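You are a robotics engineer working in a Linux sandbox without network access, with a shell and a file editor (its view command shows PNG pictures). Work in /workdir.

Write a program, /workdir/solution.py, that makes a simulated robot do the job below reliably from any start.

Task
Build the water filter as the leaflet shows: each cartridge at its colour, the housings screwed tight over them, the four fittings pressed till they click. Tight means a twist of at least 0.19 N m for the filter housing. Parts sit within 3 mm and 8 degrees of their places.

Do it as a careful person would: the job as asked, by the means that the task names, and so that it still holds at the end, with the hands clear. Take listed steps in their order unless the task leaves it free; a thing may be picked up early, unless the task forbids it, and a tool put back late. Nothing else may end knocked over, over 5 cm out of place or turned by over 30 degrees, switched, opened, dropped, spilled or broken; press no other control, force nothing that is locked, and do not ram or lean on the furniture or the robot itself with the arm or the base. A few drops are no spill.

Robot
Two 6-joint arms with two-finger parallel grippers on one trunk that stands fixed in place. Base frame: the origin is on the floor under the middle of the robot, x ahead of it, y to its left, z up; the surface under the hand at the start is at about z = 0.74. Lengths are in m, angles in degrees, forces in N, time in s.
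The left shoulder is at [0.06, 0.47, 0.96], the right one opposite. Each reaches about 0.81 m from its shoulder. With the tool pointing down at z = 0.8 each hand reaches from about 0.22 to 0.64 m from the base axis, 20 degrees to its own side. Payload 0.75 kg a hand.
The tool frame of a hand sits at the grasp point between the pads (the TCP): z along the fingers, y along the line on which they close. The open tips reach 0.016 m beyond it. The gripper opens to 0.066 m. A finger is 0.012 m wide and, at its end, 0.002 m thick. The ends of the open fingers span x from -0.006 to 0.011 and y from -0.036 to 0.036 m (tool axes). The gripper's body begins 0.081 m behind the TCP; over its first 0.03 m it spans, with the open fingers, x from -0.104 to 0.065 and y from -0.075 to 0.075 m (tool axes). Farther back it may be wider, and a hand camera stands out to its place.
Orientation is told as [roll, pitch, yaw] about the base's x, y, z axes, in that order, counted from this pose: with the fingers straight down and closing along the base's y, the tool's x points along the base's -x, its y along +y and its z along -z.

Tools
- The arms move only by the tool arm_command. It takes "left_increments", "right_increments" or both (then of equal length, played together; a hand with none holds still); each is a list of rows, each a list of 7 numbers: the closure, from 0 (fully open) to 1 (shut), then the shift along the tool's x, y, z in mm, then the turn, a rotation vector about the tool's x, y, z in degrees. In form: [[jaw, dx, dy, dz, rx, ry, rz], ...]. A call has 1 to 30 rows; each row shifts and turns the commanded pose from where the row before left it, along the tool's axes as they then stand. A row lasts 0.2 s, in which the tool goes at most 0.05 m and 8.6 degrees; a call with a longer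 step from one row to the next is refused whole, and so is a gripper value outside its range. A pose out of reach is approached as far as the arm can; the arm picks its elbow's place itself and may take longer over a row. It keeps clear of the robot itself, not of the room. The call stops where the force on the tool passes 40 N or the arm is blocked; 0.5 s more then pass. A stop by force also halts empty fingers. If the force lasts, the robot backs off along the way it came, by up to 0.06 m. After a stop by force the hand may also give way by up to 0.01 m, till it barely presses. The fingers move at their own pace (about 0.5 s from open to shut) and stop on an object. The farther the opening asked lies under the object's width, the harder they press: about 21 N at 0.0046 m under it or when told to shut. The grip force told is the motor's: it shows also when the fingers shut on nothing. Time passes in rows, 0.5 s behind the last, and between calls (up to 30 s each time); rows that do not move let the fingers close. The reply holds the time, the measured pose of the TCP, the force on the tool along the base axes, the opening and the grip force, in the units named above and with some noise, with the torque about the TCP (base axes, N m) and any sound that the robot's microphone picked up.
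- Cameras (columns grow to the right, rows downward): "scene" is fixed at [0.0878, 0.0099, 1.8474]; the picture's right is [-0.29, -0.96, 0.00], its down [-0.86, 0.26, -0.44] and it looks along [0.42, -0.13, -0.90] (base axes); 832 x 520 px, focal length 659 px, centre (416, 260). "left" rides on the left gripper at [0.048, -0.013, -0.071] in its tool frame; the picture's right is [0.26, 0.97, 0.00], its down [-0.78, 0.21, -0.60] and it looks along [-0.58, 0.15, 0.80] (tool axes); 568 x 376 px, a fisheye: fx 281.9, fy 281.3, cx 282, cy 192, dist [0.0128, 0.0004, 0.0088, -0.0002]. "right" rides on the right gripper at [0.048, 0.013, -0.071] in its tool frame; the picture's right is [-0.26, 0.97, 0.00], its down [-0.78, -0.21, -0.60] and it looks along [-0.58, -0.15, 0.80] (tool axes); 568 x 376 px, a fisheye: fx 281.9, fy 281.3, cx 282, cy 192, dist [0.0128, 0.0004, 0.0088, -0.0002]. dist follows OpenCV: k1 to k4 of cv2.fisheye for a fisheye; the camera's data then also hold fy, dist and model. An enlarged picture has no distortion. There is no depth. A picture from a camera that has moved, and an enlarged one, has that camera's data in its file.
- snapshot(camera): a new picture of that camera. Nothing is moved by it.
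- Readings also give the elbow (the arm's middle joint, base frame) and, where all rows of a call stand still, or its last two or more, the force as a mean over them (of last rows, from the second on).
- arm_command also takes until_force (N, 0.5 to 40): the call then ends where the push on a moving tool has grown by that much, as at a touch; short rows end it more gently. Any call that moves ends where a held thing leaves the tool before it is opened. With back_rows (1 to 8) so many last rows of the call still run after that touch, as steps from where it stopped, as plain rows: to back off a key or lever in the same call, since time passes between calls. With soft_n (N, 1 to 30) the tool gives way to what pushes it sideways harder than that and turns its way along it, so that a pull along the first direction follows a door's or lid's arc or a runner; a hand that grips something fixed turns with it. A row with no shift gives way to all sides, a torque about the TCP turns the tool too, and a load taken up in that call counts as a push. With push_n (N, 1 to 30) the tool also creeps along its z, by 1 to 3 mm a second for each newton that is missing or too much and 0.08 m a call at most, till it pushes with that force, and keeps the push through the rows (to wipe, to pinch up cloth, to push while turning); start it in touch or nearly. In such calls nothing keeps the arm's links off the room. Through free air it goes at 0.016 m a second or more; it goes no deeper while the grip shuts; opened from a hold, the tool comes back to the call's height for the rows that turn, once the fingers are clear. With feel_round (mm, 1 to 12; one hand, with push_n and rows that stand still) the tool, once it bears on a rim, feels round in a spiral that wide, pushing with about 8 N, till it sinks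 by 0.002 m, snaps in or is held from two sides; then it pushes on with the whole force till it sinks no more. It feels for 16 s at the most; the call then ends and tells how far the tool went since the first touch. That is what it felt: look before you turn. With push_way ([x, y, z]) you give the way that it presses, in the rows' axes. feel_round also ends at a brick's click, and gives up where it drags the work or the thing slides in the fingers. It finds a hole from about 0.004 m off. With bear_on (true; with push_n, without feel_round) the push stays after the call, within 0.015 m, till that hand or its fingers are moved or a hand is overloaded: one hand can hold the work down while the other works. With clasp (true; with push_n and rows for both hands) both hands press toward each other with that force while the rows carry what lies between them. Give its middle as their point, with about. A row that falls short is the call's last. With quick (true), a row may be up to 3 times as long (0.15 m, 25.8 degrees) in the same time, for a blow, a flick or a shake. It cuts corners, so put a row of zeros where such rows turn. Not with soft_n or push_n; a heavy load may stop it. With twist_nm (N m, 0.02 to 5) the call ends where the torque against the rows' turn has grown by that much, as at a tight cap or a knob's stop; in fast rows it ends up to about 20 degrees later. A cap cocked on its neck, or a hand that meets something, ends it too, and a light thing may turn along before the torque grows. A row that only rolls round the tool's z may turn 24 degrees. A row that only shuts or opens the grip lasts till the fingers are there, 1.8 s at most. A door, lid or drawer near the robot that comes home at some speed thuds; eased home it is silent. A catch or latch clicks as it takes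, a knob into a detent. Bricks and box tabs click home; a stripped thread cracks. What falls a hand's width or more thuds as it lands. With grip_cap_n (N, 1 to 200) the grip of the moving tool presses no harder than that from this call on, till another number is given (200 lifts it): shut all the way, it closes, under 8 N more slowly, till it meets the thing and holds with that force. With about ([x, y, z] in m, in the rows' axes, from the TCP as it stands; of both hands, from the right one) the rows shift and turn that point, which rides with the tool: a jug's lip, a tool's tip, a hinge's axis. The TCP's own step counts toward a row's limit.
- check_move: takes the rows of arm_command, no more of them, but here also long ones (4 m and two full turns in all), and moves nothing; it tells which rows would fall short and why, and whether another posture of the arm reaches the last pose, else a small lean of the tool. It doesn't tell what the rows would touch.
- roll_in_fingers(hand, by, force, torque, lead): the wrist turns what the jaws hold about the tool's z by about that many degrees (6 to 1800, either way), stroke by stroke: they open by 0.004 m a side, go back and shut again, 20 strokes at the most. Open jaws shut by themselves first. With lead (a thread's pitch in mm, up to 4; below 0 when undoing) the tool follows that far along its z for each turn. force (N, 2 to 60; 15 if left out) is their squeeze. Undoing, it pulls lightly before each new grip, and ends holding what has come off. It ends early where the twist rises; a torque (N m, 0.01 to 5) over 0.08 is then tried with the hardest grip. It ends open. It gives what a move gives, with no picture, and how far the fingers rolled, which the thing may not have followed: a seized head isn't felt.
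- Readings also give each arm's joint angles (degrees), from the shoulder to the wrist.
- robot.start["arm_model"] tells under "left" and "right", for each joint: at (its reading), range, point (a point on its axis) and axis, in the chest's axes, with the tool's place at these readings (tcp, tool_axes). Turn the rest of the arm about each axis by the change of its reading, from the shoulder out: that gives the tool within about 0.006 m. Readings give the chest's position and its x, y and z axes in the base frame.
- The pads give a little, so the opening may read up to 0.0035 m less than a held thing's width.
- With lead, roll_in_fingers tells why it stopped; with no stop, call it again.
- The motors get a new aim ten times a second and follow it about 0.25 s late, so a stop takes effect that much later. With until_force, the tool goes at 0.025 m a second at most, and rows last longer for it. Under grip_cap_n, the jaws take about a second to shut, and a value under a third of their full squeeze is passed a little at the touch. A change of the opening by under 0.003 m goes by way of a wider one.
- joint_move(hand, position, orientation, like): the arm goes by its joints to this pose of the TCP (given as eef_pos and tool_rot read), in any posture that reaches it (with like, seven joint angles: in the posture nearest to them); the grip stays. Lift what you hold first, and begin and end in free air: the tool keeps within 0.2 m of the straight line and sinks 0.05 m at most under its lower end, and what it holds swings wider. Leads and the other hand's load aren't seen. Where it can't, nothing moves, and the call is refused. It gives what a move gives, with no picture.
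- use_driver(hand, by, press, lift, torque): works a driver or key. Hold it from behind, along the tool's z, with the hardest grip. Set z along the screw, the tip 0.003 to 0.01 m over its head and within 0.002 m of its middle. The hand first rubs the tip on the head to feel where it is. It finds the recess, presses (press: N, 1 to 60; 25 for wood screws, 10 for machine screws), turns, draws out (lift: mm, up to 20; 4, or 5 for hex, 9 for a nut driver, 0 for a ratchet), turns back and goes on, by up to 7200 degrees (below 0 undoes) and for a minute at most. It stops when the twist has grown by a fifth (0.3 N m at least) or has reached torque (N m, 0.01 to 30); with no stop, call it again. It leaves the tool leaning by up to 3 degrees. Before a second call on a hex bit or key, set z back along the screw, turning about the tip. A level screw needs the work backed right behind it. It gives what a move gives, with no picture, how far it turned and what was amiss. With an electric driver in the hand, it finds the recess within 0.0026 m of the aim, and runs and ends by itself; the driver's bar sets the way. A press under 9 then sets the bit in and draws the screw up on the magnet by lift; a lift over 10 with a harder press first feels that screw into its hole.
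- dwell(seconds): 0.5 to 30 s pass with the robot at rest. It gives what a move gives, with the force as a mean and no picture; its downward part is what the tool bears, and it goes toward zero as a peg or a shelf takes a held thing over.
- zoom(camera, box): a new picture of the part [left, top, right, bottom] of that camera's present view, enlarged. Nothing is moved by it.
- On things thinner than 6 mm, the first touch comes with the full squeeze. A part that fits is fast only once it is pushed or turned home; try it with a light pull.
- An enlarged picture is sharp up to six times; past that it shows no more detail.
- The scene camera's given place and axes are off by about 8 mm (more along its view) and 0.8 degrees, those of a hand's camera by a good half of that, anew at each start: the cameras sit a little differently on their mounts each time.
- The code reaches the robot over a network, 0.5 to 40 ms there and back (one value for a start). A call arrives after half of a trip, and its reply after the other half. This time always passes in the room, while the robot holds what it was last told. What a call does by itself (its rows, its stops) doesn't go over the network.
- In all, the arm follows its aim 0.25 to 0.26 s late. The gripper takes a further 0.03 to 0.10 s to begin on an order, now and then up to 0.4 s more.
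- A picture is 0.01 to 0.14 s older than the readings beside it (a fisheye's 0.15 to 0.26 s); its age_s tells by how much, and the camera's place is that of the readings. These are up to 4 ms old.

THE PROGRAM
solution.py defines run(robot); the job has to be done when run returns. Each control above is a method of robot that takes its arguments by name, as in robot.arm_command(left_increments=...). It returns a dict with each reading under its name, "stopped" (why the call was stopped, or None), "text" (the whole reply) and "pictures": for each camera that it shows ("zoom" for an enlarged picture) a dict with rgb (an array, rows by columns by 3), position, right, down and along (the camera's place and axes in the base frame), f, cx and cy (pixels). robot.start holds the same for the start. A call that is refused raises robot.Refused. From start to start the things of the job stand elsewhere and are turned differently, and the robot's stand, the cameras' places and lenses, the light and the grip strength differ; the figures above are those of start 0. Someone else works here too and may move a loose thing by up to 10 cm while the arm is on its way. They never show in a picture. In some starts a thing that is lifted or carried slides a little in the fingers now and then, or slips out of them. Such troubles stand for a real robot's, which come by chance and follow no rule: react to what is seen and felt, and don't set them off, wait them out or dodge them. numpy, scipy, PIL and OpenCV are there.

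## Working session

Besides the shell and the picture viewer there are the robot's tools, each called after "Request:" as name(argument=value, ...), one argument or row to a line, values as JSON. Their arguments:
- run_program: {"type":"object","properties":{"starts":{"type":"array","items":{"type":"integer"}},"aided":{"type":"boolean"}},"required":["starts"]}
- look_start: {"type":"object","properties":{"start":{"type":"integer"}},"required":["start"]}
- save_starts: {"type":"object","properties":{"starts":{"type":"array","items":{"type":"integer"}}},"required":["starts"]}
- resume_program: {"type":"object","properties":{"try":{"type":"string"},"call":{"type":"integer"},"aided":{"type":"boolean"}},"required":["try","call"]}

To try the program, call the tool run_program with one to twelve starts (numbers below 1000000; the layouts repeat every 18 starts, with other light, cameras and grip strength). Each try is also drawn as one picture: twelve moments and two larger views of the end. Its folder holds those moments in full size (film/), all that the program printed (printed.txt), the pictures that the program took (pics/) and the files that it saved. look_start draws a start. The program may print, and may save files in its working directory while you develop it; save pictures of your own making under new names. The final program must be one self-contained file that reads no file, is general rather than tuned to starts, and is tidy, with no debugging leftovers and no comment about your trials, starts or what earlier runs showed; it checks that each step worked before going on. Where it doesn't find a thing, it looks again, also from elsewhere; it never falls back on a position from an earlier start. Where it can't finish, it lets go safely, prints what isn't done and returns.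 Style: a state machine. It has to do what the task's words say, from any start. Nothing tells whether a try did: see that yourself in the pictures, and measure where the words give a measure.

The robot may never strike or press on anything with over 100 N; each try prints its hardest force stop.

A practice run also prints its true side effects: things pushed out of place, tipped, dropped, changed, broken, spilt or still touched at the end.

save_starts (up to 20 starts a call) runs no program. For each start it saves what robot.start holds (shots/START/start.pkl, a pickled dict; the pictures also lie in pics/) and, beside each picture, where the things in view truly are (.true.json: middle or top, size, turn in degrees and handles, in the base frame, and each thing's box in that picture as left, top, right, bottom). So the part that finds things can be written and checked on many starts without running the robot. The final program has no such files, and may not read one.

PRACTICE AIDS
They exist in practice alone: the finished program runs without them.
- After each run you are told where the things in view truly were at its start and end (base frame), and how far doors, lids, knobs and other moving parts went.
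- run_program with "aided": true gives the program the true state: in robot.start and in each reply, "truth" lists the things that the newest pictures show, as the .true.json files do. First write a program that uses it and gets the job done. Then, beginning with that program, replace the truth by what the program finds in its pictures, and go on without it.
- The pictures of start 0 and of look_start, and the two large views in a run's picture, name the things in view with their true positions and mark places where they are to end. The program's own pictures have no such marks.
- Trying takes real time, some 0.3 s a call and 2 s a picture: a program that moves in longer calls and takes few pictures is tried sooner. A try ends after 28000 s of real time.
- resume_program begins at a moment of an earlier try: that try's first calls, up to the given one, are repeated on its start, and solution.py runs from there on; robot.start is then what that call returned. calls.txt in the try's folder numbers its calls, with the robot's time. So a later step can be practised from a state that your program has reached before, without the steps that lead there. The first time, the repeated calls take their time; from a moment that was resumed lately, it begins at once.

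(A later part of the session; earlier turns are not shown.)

```bash
cd /workdir; cat src/a_geometry.py src/d_parts.py src/e_belief.py
```

```text
"""Builds the water filter with two arms, as a state machine over what the cameras show.

Every part has a shape model.  The scene camera finds the parts, the hand cameras measure each
part against the fingers or against the filter base, and a planner picks grasps that are in reach
and clear of everything else.  Lengths are in metres, angles in radians, poses are 4 x 4 matrices.
"""
import os
import re

os.environ.setdefault("OPENBLAS_NUM_THREADS", "1")

from contextlib import contextmanager
from dataclasses import dataclass

import cv2
import numpy as np
from scipy.sparse.csgraph import dijkstra
from scipy.spatial import ConvexHull
from scipy.spatial.transform import Rotation

cv2.setNumThreads(1)

DEG = np.pi / 180
MM = 1e-3
UP = np.array([0.0, 0.0, 1.0])


# ---------------------------------------------------------------------------------- geometry

def rot_x(a):
    c, s = np.cos(a), np.sin(a)
    return np.array([[1, 0, 0], [0, c, -s], [0, s, c]])


def rot_y(a):
    c, s = np.cos(a), np.sin(a)
    return np.array([[c, 0, s], [0, 1, 0], [-s, 0, c]])


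def rot_z(a):
    c, s = np.cos(a), np.sin(a)
    return np.array([[c, -s, 0], [s, c, 0], [0, 0, 1]])


def rot(vector):
    return Rotation.from_rotvec(vector).as_matrix()


def rotvec(matrix):
    return Rotation.from_matrix(matrix).as_rotvec()


def frame(rotation=None, origin=(0, 0, 0)):
    pose = np.eye(4)
    if rotation is not None:
        pose[:3, :3] = rotation
    pose[:3, 3] = origin
    return pose


def shift(vector):
    return frame(None, vector)


def inverse(pose):
    return frame(pose[:3, :3].T, -pose[:3, :3].T @ pose[:3, 3])


def apply(pose, points):
    return np.asarray(points) @ pose[:3, :3].T + pose[:3, 3]


def norm(vectors):
    return np.sqrt(np.einsum("...k,...k", vectors, vectors))


def unit(vectors):
    return vectors / np.maximum(norm(vectors), 1e-12)[..., None]


def cross(a, b):
    return np.array([a[1] * b[2] - a[2] * b[1], a[2] * b[0] - a[0] * b[2], a[0] * b[1] - a[1] * b[0]])


def circle(axis, count):
    """Directions all round the axis, and the tangents there."""
    angles = np.arange(count)[:, None] * 2 * np.pi / count
    first = unit(cross(axis, (0.3, 0.8, 0.5)))
    second = cross(axis, first)
    return np.cos(angles) * first + np.sin(angles) * second, np.cos(angles) * second - np.sin(angles) * first


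def angle_between(a, b):
    return np.arccos(np.clip(unit(a) @ unit(b), -1, 1))


def wrap(angle):
    return (angle + np.pi) % (2 * np.pi) - np.pi


def heading(vector):
    return np.arctan2(vector[1], vector[0])


def turn_onto(a, b):
    """The least rotation that takes direction a to direction b."""
    return rot(unit(cross(a, b)) * angle_between(a, b))


def moved(pose, twist, pivot):
    """The pose, turned by twist[3:] about the pivot and shifted by twist[:3]."""
    turn = rot(twist[3:])
    return frame(turn, pivot + twist[:3] - turn @ pivot) @ pose


def twist_between(a, b, pivot):
    """The twist about the pivot that takes pose a to pose b."""
    change = b @ inverse(a)
    return np.concatenate([apply(change, pivot) - pivot, rotvec(change[:3, :3])])


def twist_map(origin, point, axes):
    """Turns a twist about the origin, given in these axes, into a twist about the point."""
    return np.block([[axes, np.cross(axes.T, point - origin).T], [np.zeros((3, 3)), axes]])


def blend(a, b, share):
    turn = rotvec(a[:3, :3].T @ b[:3, :3])
    return frame(a[:3, :3] @ rot(turn * share), a[:3, 3] + (b[:3, 3] - a[:3, 3]) * share)


def gap_between(a, b):
    """Distance and angle from one pose to another."""
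    cosine = (np.sum(a[:3, :3] * b[:3, :3]) - 1) / 2
    return norm(a[:3, 3] - b[:3, 3]), np.arccos(np.clip(cosine, -1, 1))


# ------------------------------------------------------------------------------------- parts

TABLE = 0.74
BOARD_THICKNESS = 9 * MM
BOSSES = [(-86, 24), (0, 24), (86, 24)]
INLET, VENT, TAP, OUTLET = (-104, -38), (-43, -38), (43, -38), (104, -38)
BASE_HEIGHT = 33.4 * MM
HOLDERS = [(-265.4, -105.6, 16.5), (-205.4, -105.6, 16.5), (205.1, -105.7, 17)]
STEM = [(0, 3.7), (1.5, 4.9), (12.4, 4.9)]


def base_shape():
    """The origin is the middle of the top; x runs from IN to OUT and y toward the housings."""
    shape = Shape().box((-130, -62, -26.5), (130, 62, 0), tone=1)
    shape.line([(130, -62, -26.5), (-130, -62, -26.5), (-130, 62, -26.5), (130, 62, -26.5), (130, -62, -26.5)])
    for place in BOSSES:
        shape.lathe([(0, 26.7), (1.7, 26.7)], (*place, 0), tone=-1)
        shape.lathe([(0, 23.5), (9.7, 23.5)], (*place, 0))
        shape.lathe([(9.7, 6.3), (21.3, 6.3), (25.7, 3.7)], (*place, 0), tone=-1)
    for place in (INLET, VENT, OUTLET):
        shape.ring((*place, 0), 5.4, tone=-1)
    return shape.lathe([(0, 3.9), (12, 3.9), (14, 2.5)], (*TAP, 0), tone=-1)


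def board_shape():
    """The origin is the middle of the top; the blocks with the holes are on its -y side."""
    shape = Shape().box((-317, -170, -9), (317, 170, 0), tone=0)
    shape.line([(317, -170, -9), (-317, -170, -9), (-317, 170, -9), (317, 170, -9), (317, -170, -9)])
    shape.box((-284.4, -124, 0), (-186.4, -86.5, 16.5), tone=0).box((179.7, -131, 0), (230.7, -80, 17), tone=0)
    for place in HOLDERS:
        shape.ring(place, 5.6, tone=-1)
    return shape


def leaflet_shape():
    """The origin is the middle of the front edge on the table; the sheet leans back toward y."""
    face = [(-210, 0, 1), (210, 0, 1), (210, 141, 264), (-210, 141, 264)]
    return Shape().hull(face + [(-210, 190, 0), (210, 190, 0)]).line(face + face[:1])


def cartridge_shape():
    return Shape().lathe([(0, 19.4), (91.2, 19.4)], creases=(0, 1)).ring((0, 0, 91.2), 8.75).ring((0, 0, 0), 8.75)


def housing_shape():
    shape = Shape().lathe([(0, 27.6), (16, 27.6)], creases=(0, 1))
    shape.lathe([(8, 27), (101, 27), (106.8, 24.4), (110.6, 17.5)], clear=True)
    return shape.lathe([(8, 23.9), (100.8, 23.9), (105.7, 20.6)])


def stopper_shape():
    return Shape().lathe(STEM + [(15.8, 8.2), (26.4, 8.2), (28.8, 7.2)], creases=(5,))


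def knob_shape():
    return Shape().lathe([(0, 12), (1, 13.15), (16.8, 13.15), (19, 11.5)])


def elbow_shape():
    shape = Shape().lathe([(0, 3.8), (1.5, 5), (13.2, 5), (13.2, 9), (37, 9), (38.9, 7.4)])
    return shape.lathe([(0, 7.5), (21.8, 7.5), (21.8, 5.8), (25, 5.8)], (0, 0, 30.1), (1, 0, 0), creases=(2,))


def spout_shape():
    shape = Shape().lathe(STEM + [(12.4, 12.45), (29.7, 12.45), (35, 5.3), (35, 4.5), (79.8, 4.5)])
    arc = [(26 - 26 * np.cos(a), 0, 79.8 + 26 * np.sin(a)) for a in np.arange(9) * np.pi / 8]
    joints = np.array(arc + [(52, 0, 71)])
    for a, b in zip(joints, joints[1:]):
        shape.lathe([(0, 4.5), (norm(b - a), 4.5)], a, b - a)
    del shape.rings[-19:-1]
    return shape


def finger_section(z):
    """Least and greatest x, inner and outer y of a shut finger at this z, in millimetres."""
    back = 16 - z
    return -1 - 0.36 * back, 9 + 0.196 * back, 0.1 * back, 1.7 + 0.441 * back


def finger_edges(gap):
    """The edges of the fingers that a hand camera sees clearly, in the tool frame."""
    (x0, x1, y0, y1), (u0, u1, v0, v1) = finger_section(16), finger_section(-34)
    chains = [[(u0, v0, -34), (x0, y0, 16), (x1, y0, 16)], [(x1, y1, 16), (u1, v1, -34)],
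              [(-8.9, v0, -34), (2.7, 1.75, -1.8), (9, v0, -34)]]
    shape = Shape()
    for side in (1, -1):
        for chain in chains:
            shape.line((np.array(chain) + (0, gap / MM / 2, 0)) * (1, side, 1))
    return shape


def finger_bodies(gap):
    shape = Shape()
    corners = [(x, y, z) for z in (16, -55) for x in finger_section(z)[:2] for y in finger_section(z)[2:]]
    for side in (1, -1):
        shape.hull((np.array(corners) + (0, gap / MM / 2, 0)) * (1, side, 1))
    return shape


def gripper_balls(gap):
    """Centres and radii of balls that fill the hand, in the tool frame, and the room each needs."""
    balls = []
    for z in (15, 9, 1, -9, -21, -35, -50, -68):
        x0, x1, y0, y1 = finger_section(max(z, -55))
        radius = (y1 - y0) / 2
        balls += [(x, side * (gap / MM / 2 + y0 + radius), z, radius, min(1 + (15 - z) / 12, 4))
                  for x in np.linspace(x0 + 0.7 * radius, x1 - 0.7 * radius, 3) for side in (1, -1)]
    balls += [(x, y, -93, 15, 5) for x in (8, -24) for y in (-62, -31, 0, 31, 62)]
    balls += [(x, side * y, z, r, 5) for x, y, z, r in ((52, 12, -79, 17), (-98, 8, -106, 21), (-78, 8, -116, 21)) for side in (1, -1)]
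    balls += [(32, 0, -92, 16, 5), (-52, 0, -115, 20, 5), (-10, 0, -127, 42, 5), (0, 0, -165, 38, 8), (0, 0, -205, 42, 8)]
    balls = np.array(balls) * MM
    return balls[:, :3], balls[:, 3], balls[:, 4]


# ------------------------------------------------------------------------------------ belief

class Belief:
    """One Gaussian over the errors of all poses and calibrations, updated from picture fits."""

    SIZE = 160

    def __init__(self):
        self.covariance = np.zeros((self.SIZE, self.SIZE))
        self.members, self.used = [], 0

    def enrol(self, member, count):
        self.members.append(member)
        self.used += count
        return slice(self.used - count, self.used)

    def fade(self, slots, share, doubt):
        """Keeps this share of the errors in the slots and adds new, independent doubt."""
        self.covariance[slots] *= share
        self.covariance[:, slots] *= share
        self.covariance[slots, slots] += doubt @ doubt.T

    def update(self, jacobian, prior, twist, information):
        """Takes in a fitted twist, which already weighs the picture against the prior."""
        link = self.covariance @ jacobian.T
        step = link @ np.linalg.solve(prior, twist)
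        self.covariance -= link @ information @ np.linalg.solve(np.eye(6) + prior @ information, link.T)
        self.covariance = (self.covariance + self.covariance.T) / 2
        self.correct(step)

    def observe(self, row, miss, doubt):
        """Takes in that one quantity, with this row of the Jacobian, is greater by so much."""
        link = self.covariance @ row
        variance = row @ link + doubt ** 2
        self.covariance -= np.outer(link, link) / variance
        self.correct(link * miss / variance)

    def correct(self, step):
        for member in self.members:
            member.correct(step[member.slots])

    def redefine(self, slots, jacobian):
        change = np.eye(self.SIZE)
        change[slots] = jacobian
        self.covariance = change @ self.covariance @ change.T


class Body:
    """Something with an uncertain pose in the frame of its parent, or of the robot."""

    def __init__(self, belief, local, doubt, parent=None, pivot=(0, 0, 0)):
        self.belief, self.slots, self.pivot = belief, belief.enrol(self, 6), np.array(pivot, float)
        self.put(local, doubt, parent)

    def put(self, local, doubt, parent=None):
        self.local, self.parent = local, parent
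        self.belief.fade(self.slots, 0.0, doubt)

    def pass_to(self, parent):
        """From now on it moves with this parent; what is known of its pose is kept."""
        local, middle = self.pose, self.middle
        jacobian = self.jacobian(middle)
        if parent is not None:
            local = inverse(parent.pose) @ local
            jacobian = twist_map(middle, middle, parent.pose[:3, :3].T) @ (jacobian - parent.jacobian(middle))
        self.belief.redefine(self.slots, jacobian)
        self.local, self.parent = local, parent

    def loosen(self, doubt):
        self.belief.fade(self.slots, 1.0, doubt)

    @property
    def pose(self):
        return self.local if self.parent is None else self.parent.pose @ self.local

    @property
    def middle(self):
        return apply(self.pose, self.pivot)

    def jacobian(self, point):
        """The body's twist about the point, per unit of each error."""
        jacobian = np.zeros((6, Belief.SIZE)) if self.parent is None else self.parent.jacobian(point)
        axes = np.eye(3) if self.parent is None else self.parent.pose[:3, :3]
        jacobian[:, self.slots] += twist_map(self.middle, point, axes)
        return jacobian

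    def correct(self, step):
        self.local = moved(self.local, step, apply(self.local, self.pivot))


class Camera(Body):
    white = np.full(3, 230.0)       # how it shows the top of the filter base
```

```bash
cd /workdir; cat src/f_arm.py
```

```text
# -------------------------------------------------------------------------------------- arms

SHOULDERS = {"left": np.array([0.06, 0.47, 0.96]), "right": np.array([0.06, -0.47, 0.96])}
UPPER_ARM, UPPER_ARM_BEND = np.hypot(0.05955, 0.3), np.arctan2(0.05955, 0.3)
FOREARM, HAND = 0.3, 0.2
STRETCH = 0.6025        # from shoulder to wrist; beyond this the arm follows poorly
WRIST_TO_TOOL = np.array([[0, 0, 1.0], [0, 1, 0], [-1, 0, 0]])
TOOL_DOWN = np.diag([-1.0, 1, -1])
JOINT_LOW = np.array([-100, -60, 31, -125, 14, -165]) * DEG
JOINT_HIGH = np.array([100, 69, 160, 125, 120, 165]) * DEG
FRICTION = np.array([[0.13, 0.42, 0.42, 0.16, 0.17, 0.18], [0, 0.78, 0, 0, 0, 0]]) * DEG       # at rest, and per unit of load
SAG = np.array([0, -1.37, -0.6, -4, -1, 0]) * DEG
STIFFNESS = np.array([165.0, 230, 280, 60, 170, 11])          # N m per radian
OPEN = 0.066


def chain(shoulder, angles):
    """The tool pose at these joint angles, and each joint's axis and a point on it."""
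    waist = rot_z(angles[0])
    elbow = shoulder + waist @ rot_y(angles[1] + UPPER_ARM_BEND) @ (UP * UPPER_ARM)
    forearm = waist @ rot_y(angles[1] + angles[2] - np.pi / 2)
    wrist = elbow + forearm[:, 0] * FOREARM
    hand = forearm @ rot_x(angles[3]) @ rot_y(angles[4])
    tool = hand @ rot_x(angles[5]) @ WRIST_TO_TOOL
    axes = np.array([UP, waist[:, 1], waist[:, 1], forearm[:, 0], hand[:, 1], hand[:, 0]])
    return frame(tool, wrist + tool[:, 2] * HAND), axes, np.array([shoulder, shoulder, elbow, wrist, wrist, wrist])


def joint_angles(shoulder, poses, stretch=STRETCH):
    """Joint angles for tool poses, with the elbow up, the wrist bent forward and no farther out than this."""
    tool = poses[..., :3, :3]
    x, y, z = np.moveaxis(poses[..., :3, 3] - tool[..., 2] * HAND - shoulder, -1, 0)
    waist, out = np.arctan2(y, x), np.hypot(x, y)
    span = np.hypot(out, z)
    out, z, span = (length * np.minimum(stretch / span, 1) for length in (out, z, span))
    rise = np.arctan2(z, out) + np.arccos(np.clip((UPPER_ARM ** 2 + span ** 2 - FOREARM ** 2) / (2 * UPPER_ARM * span), -1, 1))
    pitch = np.arctan2(UPPER_ARM * np.sin(rise) - z, out - UPPER_ARM * np.cos(rise))
    ahead = np.stack([np.cos(waist) * np.cos(pitch), np.sin(waist) * np.cos(pitch), -np.sin(pitch)], -1)
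    left = np.stack([-np.sin(waist), np.cos(waist), 0 * waist], -1)
    wrist = np.stack([ahead, left, np.cross(ahead, left)], -2) @ tool @ WRIST_TO_TOOL.T
    lift = np.pi / 2 - rise - UPPER_ARM_BEND
    return np.stack([waist, lift, pitch + np.pi / 2 - lift, np.arctan2(wrist[..., 1, 0], -wrist[..., 2, 0]),
                     np.arccos(np.clip(wrist[..., 0, 0], -1, 1)), np.arctan2(wrist[..., 0, 1], wrist[..., 0, 2])], -1)


def joint_margin(angles):
    return np.minimum(angles - JOINT_LOW, JOINT_HIGH - angles).min(-1)


def play(angles):
    """The least and the greatest lead of the motors' aim at which the joints stay at these angles."""
    tool, axes, places = chain(np.zeros(3), angles)
    masses = np.array([places[2], places[3], apply(tool, (0, 0, -0.1))])
    shares = np.array([[1, 0.6, 1]] * 2 + [[0, 0.6, 1]] + [[0, 0, 1]] * 3)
    loads = np.sum(shares * np.sum(np.cross(UP, masses - places[:, None]) * axes[:, None], -1), 1)
    return SAG * loads + np.outer((-1, 1), FRICTION[0] + FRICTION[1] * np.abs(loads))


def drive(aims, rest=0, **options):
    """Leads each arm's motors through its aims, all together.  False: they were stopped or fell short."""
    stations = {arm: arm.stations(way) for arm, way in aims.items()}
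    count = max(map(len, stations.values())) - 1 + rest
    stations = {arm: way + way[-1:] * (count + 1 - len(way)) for arm, way in stations.items()}
    for first in range(0, count, 30):
        pieces = {arm: way[first:first + 31] for arm, way in stations.items()}
        rows = {arm.side + "_increments": arm.rows(piece) for arm, piece in pieces.items()}
        reply = next(iter(aims)).robot.arm_command(**rows, **options)
        arrived = not reply["stopped"] and "out of reach" not in reply["text"]
        for arm, piece in pieces.items():
            arm.take(reply)
            arm.aim, arm.aim_known = (piece[-1], arm.aim_known) if arrived else (arm.readings, False)
        if not arrived:
            return False
    return True


class Arm:
    """One arm: its calibration, and motion that makes up for the friction in its joints."""

    CALIBRATION = np.diag([*(np.array([0.8, 0.6, 0.5, 2, 1.5, 2]) * DEG), *[2.5 * MM] * 3])
    SLACK = spread(0.5 * MM, tilt=0.15 * DEG)

    def __init__(self, robot, belief, side):
        self.robot, self.belief, self.side = robot, belief, side
        self.errors = np.zeros(15)      # joint offsets, shift of the shoulder, unexplained twist
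        self.slots = belief.enrol(self, 15)
        self.slack_slots = slice(self.slots.start + 9, self.slots.stop)
        belief.fade(slice(self.slots.start, self.slack_slots.start), 0.0, self.CALIBRATION)
        belief.fade(self.slack_slots, 0.0, self.SLACK)
        self.trim = np.zeros((2, 6))    # what the joints' play differs from the usual near this posture
        self.jaw, self.held, self.readings = 0.0, None, None
        self.calibrated = self.clicked = False
        self.take(robot.start)
        self.aim = self.readings                # what the motors were last told
        self.aim_known = False
        self.lens = robot.start["pictures"][side]
        self.mount = inverse(self.read_pose(robot.start)) @ camera_pose(self.lens)
        doubt = twist_map(np.zeros(3), np.zeros(3), self.mount[:3, :3]) @ spread(2.7 * MM, 4.5 * MM, 0.3 * DEG)
        self.camera = Camera(belief, self.mount, doubt, self)

    # -- where the tool is

    def read_pose(self, reply):
        turn = Rotation.from_euler("xyz", reply[self.side + "_tool_rot"], degrees=True).as_matrix()
        return frame(turn @ TOOL_DOWN, reply[self.side + "_eef_pos"])

    def take(self, reply):
        self.reply, self.gap = reply, reply[self.side + "_finger_gap"]
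        for line in reply["text"].splitlines():
            for sound in re.findall("snap|click|pop", line) if line.startswith("heard") else []:
                self.clicked = sound != "pop"
        self.note(self.read_pose(reply))

    def note(self, read_pose):
        readings = joint_angles(SHOULDERS[self.side], read_pose, np.inf)
        if self.readings is not None:
            share = np.exp(-norm(wrap(readings - self.readings)) / 0.8)
            self.errors[9:] *= share
            self.trim *= share
            self.belief.fade(self.slack_slots, share, self.SLACK * np.sqrt(1 - share ** 2))
        self.readings = readings

    @property
    def shoulder(self):
        return SHOULDERS[self.side] + self.errors[6:9]

    @property
    def angles(self):
        return self.readings + self.errors[:6]

    @property
    def pose(self):
        return self.tool_at(self.angles)

    def tool_at(self, angles):
        pose = chain(self.shoulder, angles)[0]
        return moved(pose, self.errors[9:], pose[:3, 3])

    def solve(self, pose):
        return joint_angles(self.shoulder, moved(pose, -self.errors[9:], pose[:3, 3]))

    def joint_twists(self, point):
        _, axes, places = chain(self.shoulder, self.angles)
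        return np.vstack([np.cross(axes, point - places).T, axes.T])

    def jacobian(self, point):
        jacobian = np.zeros((6, Belief.SIZE))
        slack = twist_map(self.pose[:3, 3], point, np.eye(3))
        jacobian[:, self.slots] = np.hstack([self.joint_twists(point), np.eye(6, 3), slack])
        return jacobian

    def correct(self, step):
        self.errors += step

    @property
    def force(self):
        return np.array(self.reply[self.side + "_contact_force"])

    @property
    def twist(self):
        """The torque that resists a turn about the tool's z."""
        return -self.pose[:3, 2] @ self.reply[self.side + "_wrist_torque"]

    # -- motion

    def reset_aim(self):
        """Rows only shift the motors' aim; this sets it outright."""
        aim = self.readings + play(self.readings).mean(0)
        pose = chain(SHOULDERS[self.side], aim)[0]
        turn = Rotation.from_matrix(pose[:3, :3] @ TOOL_DOWN).as_euler("xyz", degrees=True)
        try:
            self.take(self.robot.joint_move(hand=self.side, position=pose[:3, 3].tolist(), orientation=turn.tolist(),
                                            like=list(self.reply[self.side + "_joint angles"])))
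        except self.robot.Refused:
            return
        self.aim_known = not self.reply["stopped"]
        self.aim = aim if self.aim_known else self.readings

    def stations(self, aims):
        """The motors' aim now and after each row, on a way through these joint readings."""
        stations = [self.aim]
        for goal in aims:
            change = np.abs(goal - stations[-1])
            if change[:5].any():
                samples = [chain(self.shoulder, angles)[0] for angles in np.linspace(stations[-1], goal, 7)]
                strides = [np.max(np.divide(gap_between(a, b), (0.044, 8 * DEG))) for a, b in zip(samples, samples[1:])]
                count = int(max(6 * max(strides), change.max() / (11 * DEG))) + 1
            else:
                count = int(change[5] / (23 * DEG)) + 1
            stations += list(np.linspace(stations[-1], goal, count + 1)[1:])
        return stations

    def rows(self, stations):
        poses = [chain(SHOULDERS[self.side], angles)[0] for angles in stations]
        steps = [inverse(a) @ b for a, b in zip(poses, poses[1:])]
        return [[self.jaw, *np.round([*step[:3, 3] / MM, *rotvec(step[:3, :3]) / DEG], 6).tolist()] for step in steps]

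    def command(self, aims, rest=0, **options):
        return drive({self: aims}, rest, **options)

    def lead_for(self, force, point):
        """How far the aim must lead the joints for the tool to exert this force at this point."""
        return self.joint_twists(point)[:3].T @ force / STIFFNESS

    def aims(self, path, careful=False):
        """The aims that take the joints through these true angles; careful first takes up their play."""
        here, aims = self.readings, []
        low, high = np.sort(play(here) + self.trim, 0)
        side = np.clip((self.aim - here - low) / np.maximum(high - low, 1e-6), 0, 1)
        for goal in np.array(path) - self.errors[:6]:
            side = np.where(np.abs(goal - here) > 0.05 * DEG, goal > here, side)
            low, high = np.sort(play(goal) + self.trim, 0)
            lead = low + side * (high - low)
            if careful and not aims and np.abs(here + lead - self.aim).max() > 0.4 * DEG:
                aims.append(here + lead)
            aims.append(goal + lead)
            here = goal
        return aims

    def follow(self, path, rest=0, careful=False, **options):
        return self.command(self.aims(path, careful), rest, **options)

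    def straight(self, goal, count):
        start = self.pose
        return [self.solve(blend(start, goal, (k + 1) / count)) for k in range(count)]

    def line(self, goal, step=0.02, rest=0, free=True, **options):
        """Moves straight to the pose, about this far in each row; in free air, it learns from the miss."""
        angles, end = self.angles, self.solve(goal)
        distance, angle = gap_between(self.pose, goal)
        arrived = self.follow(self.straight(goal, int(max(distance / step, angle / (6 * DEG))) + 1), rest, True, **options)
        if arrived and free:
            ways = np.where(np.abs(end - angles) > 0.05 * DEG, np.sign(end - angles), 0)
            short = np.clip(end - self.angles, -0.4 * DEG, 0.4 * DEG) * np.abs(ways)
            self.trim += short * np.where([ways < 0, ways > 0], 0.75, 0.35)
        return arrived

    def settle(self, goal, tolerance, point=(0, 0, 0), tries=3):
        """Corrects the pose until this point of the tool is within the tolerance."""
        for _ in range(tries):
            if norm(apply(self.pose, point) - apply(goal, point)) < tolerance or not self.line(goal, rest=1):
                break

    def roll(self, angle, **options):
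        return self.command([self.aim + np.eye(6)[5] * angle], **options)

    def grip(self, opening, **options):
        self.jaw = float(np.clip(1 - opening / OPEN, 0, 1))
        self.command([], rest=1, **options)

    def push(self, force, point, rows=3, rest=0):
        """Leans on what the tool touches, with this force at this point and no torque."""
        lead, band = self.lead_for(force, point), play(self.readings)
        way = self.lead_for(unit(force) * 25, point)
        goal = self.readings + lead + np.clip(band.mean(0) + way, *band)
        return self.command(np.linspace(self.aim, goal, rows + 1)[1:], rest)

    # -- seeing

    def shape(self):
        """The arm's links and hand, roughly, as they hide things from the scene camera."""
        tool, _, places = chain(self.shoulder, self.angles)
        shape = Shape().hull(np.vstack([apply(tool, gripper_balls(self.gap)[0]) + 0.02 * way for way in (*np.eye(3), *-np.eye(3))]) / MM)
        for a, b in zip(places[1:4] / MM, np.array([*places[2:4], apply(tool, (0, 0, -0.1))]) / MM):
            shape.lathe([(-40, 55), (norm(b - a) + 20, 55)], a, b - a)
        return shape

    def look(self, points, least=0.2):
        """An enlarged picture from the hand camera that takes in these points."""
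        local = apply(inverse(self.camera.pose), points)
        flat = np.clip(local[:, :2] / np.maximum(local[:, 2:], 0.01), (-1.3, -0.75), (1.3, 0.75))
        (u, v), half = (flat.min(0) + flat.max(0)) / 2, max(np.ptp(flat, axis=0).max() / 2, least)
        ends = np.array([(u - half, v), (u + half, v)])
        ends *= (self.lens["f"] * np.arctan(norm(ends)) / np.maximum(norm(ends), 1e-9))[:, None]
        height, width = self.lens["rgb"].shape[:2]
        left, right = np.clip(ends[:, 0] + self.lens["cx"], 0, width).tolist()
        middle = float(np.clip(ends[:, 1].mean() + self.lens["cy"], 12, height - 12))
        picture = self.robot.zoom(camera=self.side, box=[left, middle - 10, right, middle + 10])["pictures"]["zoom"]
        self.note(camera_pose(picture) @ inverse(self.mount))
        return View(picture, self.camera)
```

```bash
cd /workdir; cat src/h_plan.py
```

```text
# ------------------------------------------------------------------------------------ grasps

PINCH = np.array([3.5, 0, 13]) * MM         # the point between the fingertips that takes a part
HOVER = 0.045
GRAZE = 2.5 * MM                            # so much a grasp may be missed by where the fingertips meet the table
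AZIMUTHS = np.arange(24) * 15 * DEG
LEANS = np.array([0, *(side * lean for lean in (12, 24, 34, 43, 51, 58, 65, 77, 90, 103, 115, 124, 133, 142) for side in (1, -1))]) * DEG


@dataclass
class Grip:
    """Where the fingers pinch a part, in millimetres; with no closing line, anyhow across its axis."""
    centre: tuple
    width: float
    cost: float = 0.0
    closing: tuple = None


@dataclass
class Seat:
    """Where a part goes on the base, and how far it travels into that place; in millimetres."""
    place: tuple
    height: float
    depth: float
    turn: float = 0.0

    @property
    def pose(self):
        return frame(rot_z(self.turn), np.array([*self.place, self.height]) * MM)


CARTRIDGE_GRIPS = [Grip((0, 0, 72), 38.8), Grip((0, 0, 50), 38.8, 0.4)]
GRIPS = {SEDIMENT: CARTRIDGE_GRIPS, CARBON: CARTRIDGE_GRIPS, FINE: CARTRIDGE_GRIPS,
         HOUSING: [Grip((0, 0, 88), 54), Grip((0, 0, 62), 54, 0.3), Grip((0, 0, 36), 54, 0.9)],
         STOPPER: [Grip((0, 0, 22.5), 16.4)],
         KNOB: [Grip((0, 0, 12), 26.3), Grip((0, 0, 9.5), 19, 1.0, (0, 0, 1))],
         ELBOW: [Grip((0, 0, 30), 18), Grip((0, 0, 20.5), 18, 0.8), Grip((8, 0, 30), 34, 0.1, (1, 0, 0)),
                 Grip((0, 0, 19.5), 38.9, 0.6, (0, 0, 1))],
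         SPOUT: [Grip((0, 0, 23), 24.9), Grip((0, 0, 48), 9, 1.0), Grip((0, 0, 70), 9, 1.4),
                 Grip((7.6, 0, 98.2), 9, 1.6, (-1, 0, 1)), Grip((26, 0, 105.8), 9, 1.8, (0, 0, 1))]}
CARTRIDGE_SEATS = {kind: Seat(place, 9.7, 16) for kind, place in zip((SEDIMENT, CARBON, FINE), BOSSES)}
HOUSING_SEATS = [Seat(place, 7, 94) for place in BOSSES]
FITTING_SEATS = {STOPPER: Seat(VENT, -12.4, 12.4), KNOB: Seat(TAP, 1.5, 12.5),
                 ELBOW: Seat(INLET, -13, 13, np.pi), SPOUT: Seat(OUTLET, -12.4, 12.4, -np.pi / 2)}


def leaned(azimuth, lean):
    """Tool axes with the fingers leaning from straight down toward this azimuth."""
    return rot_z(azimuth) @ rot_y(-lean) @ TOOL_DOWN


def raised(pose, height):
    return shift(UP * height) @ pose


def opening_for(width):
    return min(width + 0.014, OPEN)


def place_points(poses, points):
    return points @ np.swapaxes(poses[..., :3, :3], -1, -2) + poses[..., None, :3, 3]


class Grasps:
    """The ways to hold one kind of part, as tool poses in the part's frame.

    Grasps of one family hold the part alike: on a round part they differ only in azimuth.
    """

    def __init__(self, kind):
        rows = []
        for number, grip in enumerate(GRIPS[kind]):
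            centres, radii, room = gripper_balls(grip.width * MM + 1 * MM)
            if grip.closing is None:
                turns = [(k, leaned(azimuth, lean)) for k, lean in enumerate(LEANS) for azimuth in AZIMUTHS]
            else:
                turns = [(side, turn_onto(np.eye(3)[1], way * np.array(grip.closing)) @ leaned(0, lean))
                         for side, way in enumerate((1, -1)) for lean in np.arange(45) * 8 * DEG]
            for k, axes in turns:
                pose = frame(axes, np.array(grip.centre) * MM - axes @ PINCH)
                if np.all(kind.shape.distance(apply(pose, centres)) > radii + (room - 2 * MM) * (room > 4.5 * MM) - 0.3 * MM):
                    rows.append((pose, grip.width * MM, number * len(LEANS) + k if kind.round else len(rows), grip.cost))
        self.kind = kind
        self.poses, self.widths, self.families, self.costs = (np.array(column) for column in zip(*rows))
        self.ways_in = {}

    def way_in(self, up):
        """Which grasps the open fingers reach from above, when this direction of the part is up."""
        key = tuple(np.round(up, 2))
        if key not in self.ways_in:
            free = (self.poses[:, :3, 2] @ up < -0.33) & (np.abs(self.poses[:, :3, 1] @ up) < 0.4)
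            for width in np.unique(self.widths):
                centres, radii, _ = gripper_balls(opening_for(width))
                for lift in (0, 0.012, 0.026, HOVER):
                    some = free & (self.widths == width)
                    points = place_points(self.poses[some], centres) + up * lift
                    free[some] = np.all(self.kind.shape.distance(points) > radii + 1.5 * MM, 1)
            self.ways_in[key] = free
        return self.ways_in[key]

    def by_family(self, costs):
        least = np.full((*costs.shape[:-1], self.families.max() + 1), np.inf)
        np.minimum.at(least.T, self.families, costs.T)
        return least


# ---------------------------------------------------------------------------------- planning

@dataclass
class Stop:
    """A place to put a part."""
    support: Thing          # what the part is put on or in; None for the table or the board's top
    local: np.ndarray       # the part's pose there, in the frame of that support
    depth: float            # how far it travels into its place

    @property
    def pose(self):
        return self.local if self.support is None else self.support.pose @ self.local


@dataclass
class Leg:
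    """One pick and place."""
    cost: float
    arm: Arm
    thing: Thing
    grasp: np.ndarray       # the tool's pose in the part's frame
    width: float
    stop: Stop
    origin: Stop            # where the part was taken from
    failures: int = 0


@dataclass
class Stroke:
    """An arc through which one hand can turn a housing."""
    arm: Arm
    place: tuple
    lean: float
    first: float            # azimuths in the frame of the base; the hand turns from first down to last
    last: float
    at: float               # where it is now


class Planner:
    def __init__(self, world):
        self.world = world
        self.grasps = {kind: Grasps(kind) for kind in GRIPS}
        self.barred = []        # arms and tool poses at which a pick failed

    # -- clearance

    def clearance(self, centres, radii, obstacles):
        """For each set of balls, the least gap to the table and to the obstacles, up to 3 cm."""
        gaps = np.minimum(centres[..., 2] - TABLE - radii, 0.03)
        radii = np.broadcast_to(radii, gaps.shape)
        low = centres - (radii + 0.03)[..., None]
        high = centres + (radii + 0.03)[..., None]
        for shape, pose in obstacles:
            points = apply(pose, shape.points)
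            near = low[..., 2] < points[:, 2].max(initial=0)
            near[near] = np.all((low[near] < points.max(0, initial=-9)) & (high[near] > points.min(0, initial=9)), -1)
            gaps[near] = np.minimum(gaps[near], shape.distance(apply(inverse(pose), centres[near])) - radii[near])
        return gaps.min(-1)

    def obstacles(self, *left_out):
        world = self.world
        things = [(thing.shape, thing.pose) for thing in world.known(*left_out)]
        return things + [(TRUNK, np.eye(4)), (world.clothes if world.board.known else UNSEEN, np.eye(4))]

    @staticmethod
    def assembled(base_pose):
        """The base at this pose with its housings on, as obstacles."""
        return [(BASE.shape, base_pose)] + [(HOUSING.shape, base_pose @ seat.pose) for seat in HOUSING_SEATS]

    def strain(self, arm, tools, lifts):
        """The cost of the arm's postures at these tool poses and straight above them."""
        costs = np.zeros(len(tools))
        for lift in lifts:
            live = np.isfinite(costs)
            angles = joint_angles(arm.shoulder, raised(tools[live], lift)) - arm.errors[:6]
            margin = joint_margin(angles)
            cost = np.maximum(1 - margin / (14 * DEG), 0) ** 2 + 0.1 * np.abs(angles[:, 3]) + 0.04 * np.abs(angles[:, 5])
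            costs[live] = np.maximum(costs[live], np.where(margin > 0, cost, np.inf))
        return costs

    def tool_costs(self, arm, tools, width, obstacles, lift, lenient=False):
        """The cost of taking or leaving a part at each tool pose; infinite where it can't be done."""
        costs = self.strain(arm, tools, (lift, 0.0)) + 0.5 * (0.9 + tools[:, 2, 2]).clip(0)
        centres, radii, room = gripper_balls(opening_for(width))
        radii = radii + room - lenient * np.maximum(room / 2, 2 * MM)
        some = np.nonzero(np.isfinite(costs))[0]
        for chunk in np.array_split(some, len(some) // 4000 + 1):
            points = place_points(tools[chunk], centres)
            clear = self.clearance(points, radii, obstacles) > 0
            spare = self.clearance(points[clear, 12:], radii[12:], obstacles)
            costs[chunk[clear]] += 1.2 * np.maximum(1 - spare / 0.012, 0) ** 2
            costs[chunk[~clear]] = np.inf
        return costs

    def grasp_costs(self, arm, kind, poses, obstacles, lift, lenient):
        """The cost of each grasp on a part at each of the poses."""
        grasps = self.grasps[kind]
        costs = np.full((len(poses), len(grasps.poses)), np.inf)
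        open_ways = np.array([grasps.way_in(pose[2, :3]) for pose in poses])
        for width in np.unique(grasps.widths):
            at, which = np.nonzero(open_ways & (grasps.widths == width))
            costs[at, which] = self.tool_costs(arm, poses[at] @ grasps.poses[which], width, obstacles, lift, lenient)
        return costs + grasps.costs + 6 * (poses[:, 2, :3] @ grasps.poses[:, :3, 1].T) ** 2

    # -- pick and place

    def free_spots(self, thing, obstacles):
        """A few level places with room to put the thing down: near each arm, and between them."""
        world = self.world
        x, y = np.meshgrid(np.arange(-0.29, 0.3, 0.02), np.arange(-0.15, 0.27, 0.02))
        spots = apply(world.board.pose, np.column_stack([x.ravel(), y.ravel(), 0 * x.ravel()]))
        levels = world.level(spots[:, None] + circle(UP, 12)[0] * (thing.radius + 0.008))
        spots[:, 2] = levels[:, 0] + 0.01
        room = np.min([shape.distance(apply(inverse(pose), spots)) for shape, pose in obstacles if shape is not BOARD.shape], 0)
        good = (np.ptp(levels, axis=1) == 0) & (room > thing.radius + 0.015)
        spots, room = spots[good], np.minimum(room[good] - thing.radius, 0.06) + 0.5 * np.minimum(spots[good, 0] - 0.32, 0)
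        reaches = [norm((spots - arm.shoulder)[:, :2]) for arm in world.arms]
        chosen = [Fitter.distinct(spots[np.argsort(weight * np.maximum(reach - 0.42, 0) - room)], np.eye(3), 0.07, count)
                  for reach, weight, count in ((np.maximum(*reaches), 1.0, 3), (np.minimum(*reaches), 0.3, 8))]
        return Fitter.distinct(np.vstack(chosen), np.eye(3), 0.03, 10) - UP * 0.01

    def stopovers(self, thing, obstacles):
        """Places for putting the thing down to take it anew."""
        kind, board, spots, found = thing.kind, self.world.board, self.free_spots(thing, obstacles), []
        for rest, odds in kind.rests:
            upright = rest[2, 2] > 0.99
            if odds > -0.1 and (upright or not kind.round or thing.pose[2, 2] < 0.7):
                for spot in spots:
                    for yaw in [0.0] if upright else AZIMUTHS[::2]:
                        pose = frame(rot_z(yaw) @ rest, spot) @ shift(-thing.pivot)
                        found.append(Stop(None, raised(pose, spot[2] - apply(pose, thing.shape.points)[:, 2].min()), 0.0))
        if kind in (STOPPER, ELBOW, SPOUT):
            depth = FITTING_SEATS[kind].depth * MM
            found += [Stop(board, frame(rot_z(yaw), hole - UP * depth), depth)
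                      for hole in np.array(HOLDERS) * MM for yaw in ([0.0] if kind.round else AZIMUTHS[::2])]
        others = [entry for entry in obstacles if entry[0] is not board.shape]
        points = place_points(np.array([stop.pose for stop in found]).reshape(-1, 4, 4), thing.shape.points)
        gaps = self.clearance(np.maximum(points, (-9, -9, TABLE + 0.01)), 0.0, others)
        return [stop for stop, gap in zip(found, gaps) if gap > 0.008]

    def costs_at(self, kind, poses, obstacles, lift=HOVER, lenient=False):
        """The cost of each grasp for each arm, on a part at each of the poses."""
        return np.array([self.grasp_costs(arm, kind, np.array(poses), obstacles, lift, lenient) for arm in self.world.arms])

    def stop_costs(self, kind, stops, obstacles, lenient):
        costs = self.costs_at(kind, [stop.pose for stop in stops], obstacles)
        if lenient:
            costs = np.minimum(costs, self.costs_at(kind, [raised(stop.pose, GRAZE) for stop in stops], obstacles, 0.025, True) + 3)
        return costs

    def seat_costs(self, kind, seat, obstacles):
        return self.costs_at(kind, [self.world.base.pose @ seat.pose], obstacles, seat.depth * MM + 0.025)

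    def start_costs(self, thing, obstacles):
        """The cost of each grasp on the part where it is; those like ones that failed there cost more."""
        grasps = self.grasps[thing.kind]
        costs = self.stop_costs(thing.kind, [Stop(None, thing.pose, 0.0)], obstacles, True)[:, 0]
        for arm, tool in self.barred:
            if norm(tool[:3, 3] - thing.middle) < thing.radius + 0.02:
                alike = np.sum(grasps.poses[:, :3, :3] * (thing.pose[:3, :3].T @ tool[:3, :3]), (1, 2)) > 2.85
                costs[self.world.arms.index(arm), alike] += 1.5
        return costs

    def costs_onward(self, kind, stops, at_stops, at_seat):
        """The least cost of bringing a part from each of the stops to its seat, by way of others if need be."""
        grasps = self.grasps[kind]
        between, last = grasps.by_family(at_stops), grasps.by_family(at_seat)
        fees = np.array([2.0 + (stop.support is None) * ((stop.local[2, 2] < 0.99) * kind.round + 2 * (kind is STOPPER)) for stop in stops])
        onward = last
        for _ in range(3):
            costs = (between + onward).min((0, 2)) + fees
            onward = np.minimum(last, (between + costs[:, None]).min(1, keepdims=True))
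        return costs

    def cheapest_leg(self, thing, starts, stops, at_stops, onward):
        """The leg to one of the stops that costs least, with what is to follow from there; or None."""
        grasps = self.grasps[thing.kind]
        totals = grasps.by_family(starts)[:, None] + grasps.by_family(at_stops) + np.array(onward)[:, None]
        if not np.isfinite(totals.min()):
            return None
        arm, number, family = np.unravel_index(totals.argmin(), totals.shape)
        pick, put = (np.where(grasps.families == family, costs, np.inf).argmin() for costs in (starts[arm], at_stops[arm, number]))
        stop = stops[number]
        stop.local = stop.local @ grasps.poses[put] @ inverse(grasps.poses[pick])
        return Leg(totals.min(), self.world.arms[arm], thing, grasps.poses[pick], grasps.widths[pick], stop, Stop(None, thing.pose, 0.0))

    def next_leg(self, thing, seat):
        """The first leg of the cheapest way to bring the thing to its seat, or None."""
        obstacles, goal = self.obstacles(thing), Stop(self.world.base, seat.pose, seat.depth * MM)
        starts, at_seat = self.start_costs(thing, obstacles), self.seat_costs(thing.kind, seat, obstacles)
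        legs = [self.cheapest_leg(thing, starts, [goal], at_seat, [0.0])]
        if starts.min() < np.inf and at_seat.min() < np.inf and (legs[0] is None or legs[0].cost > 2.5):
            stops = self.stopovers(thing, obstacles)
            if stops:
                at_stops = self.stop_costs(thing.kind, stops, obstacles, starts.min() > 3)
                legs.append(self.cheapest_leg(thing, starts, stops, at_stops, self.costs_onward(thing.kind, stops, at_stops, at_seat)))
        return min(filter(None, legs), key=lambda leg: leg.cost, default=None)

    def in_its_turn(self, thing):
        """The obstacles that there will be when this part's turn comes."""
        return self.obstacles(thing) + self.assembled(self.world.base.pose)[1:] * (thing.kind in FITTING_SEATS)

    def is_crowded(self, thing, move):
        """Whether a loose part will be hard to take once the board has moved and the housings stand."""
        with self.world.supposing(move):
            if self.world.base.distance(thing.points).min() > 0.12 and thing.points[:, 0].min() > 0.3:
                return False
            later = self.start_costs(thing, self.in_its_turn(thing)).min()
        return later > 2.5 and later > self.start_costs(thing, self.obstacles(thing)).min() + 1

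    def leg_aside(self, thing, seat, keep_out, move):
        """A leg that puts the thing clear of these shapes, where it is well placed once the board has moved."""
        world, kind = self.world, thing.kind
        starts = self.start_costs(thing, self.obstacles(thing))
        with world.supposing(move):
            later, base = self.in_its_turn(thing), world.base.pose
            stops = self.stopovers(thing, later + [(shape, shift(move)) for shape in keep_out])
            if move.any():
                stops = [stop for stop in stops if world.level(stop.pose[None, :3, 3])[0] > TABLE]
            if not stops:
                return None
            at_seat = self.seat_costs(kind, seat, self.assembled(base)[:None if kind in FITTING_SEATS else 1])
            onward = self.costs_onward(kind, stops, self.stop_costs(kind, stops, later, True), np.minimum(at_seat, 30))
        stops = [stop if stop.support else Stop(None, shift(-move) @ stop.local, 0.0) for stop in stops]
        return self.cheapest_leg(thing, starts, stops, self.stop_costs(kind, stops, self.obstacles(thing), True), onward)

    def fit_stop(self, leg, stops):
        """The best of the stops for the part as it now sits in the hand, or None."""
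        thing = leg.thing
        turns = [frame(rot_z(spin)) for spin in (wrap(np.arange(48) * 7.5 * DEG) if thing.kind.round else [0.0])]
        stops = [Stop(stop.support, stop.local @ turn, stop.depth) for stop in stops for turn in turns]
        if not stops:
            return None
        tools = raised(np.array([stop.pose for stop in stops]) @ inverse(thing.local), GRAZE)
        costs = self.tool_costs(leg.arm, tools, leg.width, self.obstacles(thing), max(stop.depth for stop in stops) + 0.015, True)
        costs += 0.3 * (np.arange(len(stops)) % len(turns) > 0)
        return stops[costs.argmin()] if np.isfinite(costs.min()) else None

    # -- screwing

    @staticmethod
    def screw_grasp(place, lean, azimuth):
        """The tool's pose on a housing, in the frame of the base."""
        axes = leaned(azimuth, lean)
        return frame(axes, np.array([*place, 93]) * MM - axes @ (PINCH * (lean != 0, 1, 1)))

    def best_stroke(self, base_pose, place, obstacles):
        """The widest arc, leaning the hand no more than pays."""
        centres, radii, room = gripper_balls(OPEN)
        step, best, merit = 5 * DEG, None, 0.0
        azimuths = np.arange(-72, 73) * step
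        for lean in np.array([0, 14, 22, 30, 38, 46, 54, 62]) * DEG:
            tools = base_pose @ np.array([self.screw_grasp(place, lean, azimuth) for azimuth in azimuths[:72]])
            clear = self.clearance(place_points(tools, centres), radii + room, obstacles) > 0
            for arm in self.world.arms:
                angles = joint_angles(arm.shoulder, tools) - arm.errors[:6]
                good = clear & (joint_margin(angles) > 3 * DEG) & np.isfinite(self.strain(arm, tools, (0.035,)))
                length = 0
                for k in range(len(azimuths)):
                    smooth = np.abs(angles[k % 72] - angles[(k - 1) % 72]).max() < 3 * step
                    length = (length + 1 if smooth else 1) if good[k % 72] else 0
                    if (length - 1) * step * (1 - 0.25 * lean) > merit:
                        best = Stroke(arm, place, lean, azimuths[k], azimuths[k - length + 1], azimuths[k])
                        merit = (length - 1) * step * (1 - 0.25 * lean)
        return best

    # -- ways through the air

    def arm_clearance(self, arm, postures, obstacles):
        """The tool's places, and the least gap round the forearm, the hand and what it holds."""
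        centres, radii, _ = gripper_balls(arm.gap)
        if arm.held is not None:
            centres = np.vstack([centres, apply(arm.held.local, arm.held.shape.points[::2])])
        links = [chain(arm.shoulder, angles) for angles in postures]
        tools = np.array([tool for tool, _, _ in links])
        forearms = np.array([np.linspace(places[2], places[3], 6) for _, _, places in links])
        radii = np.concatenate([[0.045] * 6, radii, np.zeros(len(centres) - len(radii))])
        return tools[:, :3, 3], self.clearance(np.concatenate([forearms, place_points(tools, centres)], 1), radii, obstacles)

    def waypoints(self, arm, angles):
        """Postures above and behind this one."""
        tool = chain(arm.shoulder, angles)[0]
        back = -rot_z(angles[0])[:, 0]
        steps = [UP * rise + back * inward for rise, inward in ((0.04, 0), (0.09, 0), (0.16, 0), (0.04, 0.04), (0.09, 0.07), (0.17, 0.14))]
        steps += [-tool[:3, 2] * length for length in (0.04, 0.08)]
        postures = [joint_angles(arm.shoulder, shift(step) @ tool) for step in steps]
        postures.append(np.array([angles[0], -12 * DEG, 82 * DEG, 0, 85 * DEG, angles[5] / 2]))
        return [posture for posture in postures if joint_margin(posture) > 0]

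    def route(self, arm, goal):
        """Postures that lead to the goal clear of everything, or None."""
        others = [(other.shape(), np.eye(4)) for other in self.world.arms if other is not arm]
        obstacles = self.obstacles(arm.held) + others
        nodes = np.array([arm.angles, goal, *self.waypoints(arm, arm.angles), *self.waypoints(arm, goal)])
        ends, end_gaps = self.arm_clearance(arm, nodes[:2], obstacles)
        for margin, ramp in ((0.028, 0.3), (0.012, 0.1), (0.005, 0.0), (0.0, -0.1)):
            lengths = norm((nodes[:, None] - nodes) * (2, 2, 1.5, 1, 1, 0.7)) + 0.25
            checked = set()
            while True:
                total, before = dijkstra(lengths, indices=0, return_predecessors=True)
                if not np.isfinite(total[1]):
                    break
                path = [1]
                while path[0] != 0:
                    path.insert(0, before[path[0]])
                for a, b in zip(path, path[1:]):
                    if (a, b) not in checked:
                        postures = np.linspace(nodes[a], nodes[b], int(lengths[a, b] / 0.06) + 2)
                        places, gaps = self.arm_clearance(arm, postures, obstacles)
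                        needed = (end_gaps + ramp * norm(places[:, None] - ends)).min(1).clip(max=margin) - 2 * MM
                        if np.any(gaps < needed):
                            lengths[a, b] = np.inf
                            break
                        checked.add((a, b))
                else:
                    return list(nodes[path[1:]])
        return None

    def viewpoint(self, arm, target, distance, earlier=()):
        """A posture from which the hand camera sees the target, unlike the earlier ones; or None."""
        lens = arm.camera.local
        sight = unit(lens[:3, 2] - 0.35 * lens[:3, 1])      # past the fingertips
        axes = [leaned(azimuth, lean * DEG) for azimuth in AZIMUTHS[::2] for lean in (-35, -18, 0, 18, 35, 50, 65)]
        tools = np.array([frame(turn, target - turn @ (lens[:3, 3] + sight * distance * far)) for turn in axes for far in (1, 1.3, 1.7)])
        postures = joint_angles(arm.shoulder, tools)
        eyes = place_points(tools, lens[None, :3, 3])[:, 0]
        rays = unit(target - eyes)
        costs = 0.25 * norm(postures - arm.angles) + 2 * norm(eyes - target) / distance + 2.5 * rays[:, 2]
        for posture in earlier:
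            costs += 3 * np.exp(-norm(postures - posture) ** 2 / 0.8)
        for thing in self.world.known(arm.held):
            if thing.distance(target[None])[0] > 2 * MM:
                back = inverse(thing.pose)
                costs += 3 * thing.shape.hides(apply(back, target), apply(back, eyes), 0.005)
        good = np.nonzero((joint_margin(postures) > 4 * DEG) & (rays[:, 2] < -0.35))[0]
        obstacles = self.obstacles(arm.held)
        for k in good[np.argsort(costs[good])]:
            if self.arm_clearance(arm, postures[k:k + 1], obstacles)[1][0] > 0.028 and tools[k, 2, 3] > TABLE + 0.14:
                return postures[k]
        return None
```

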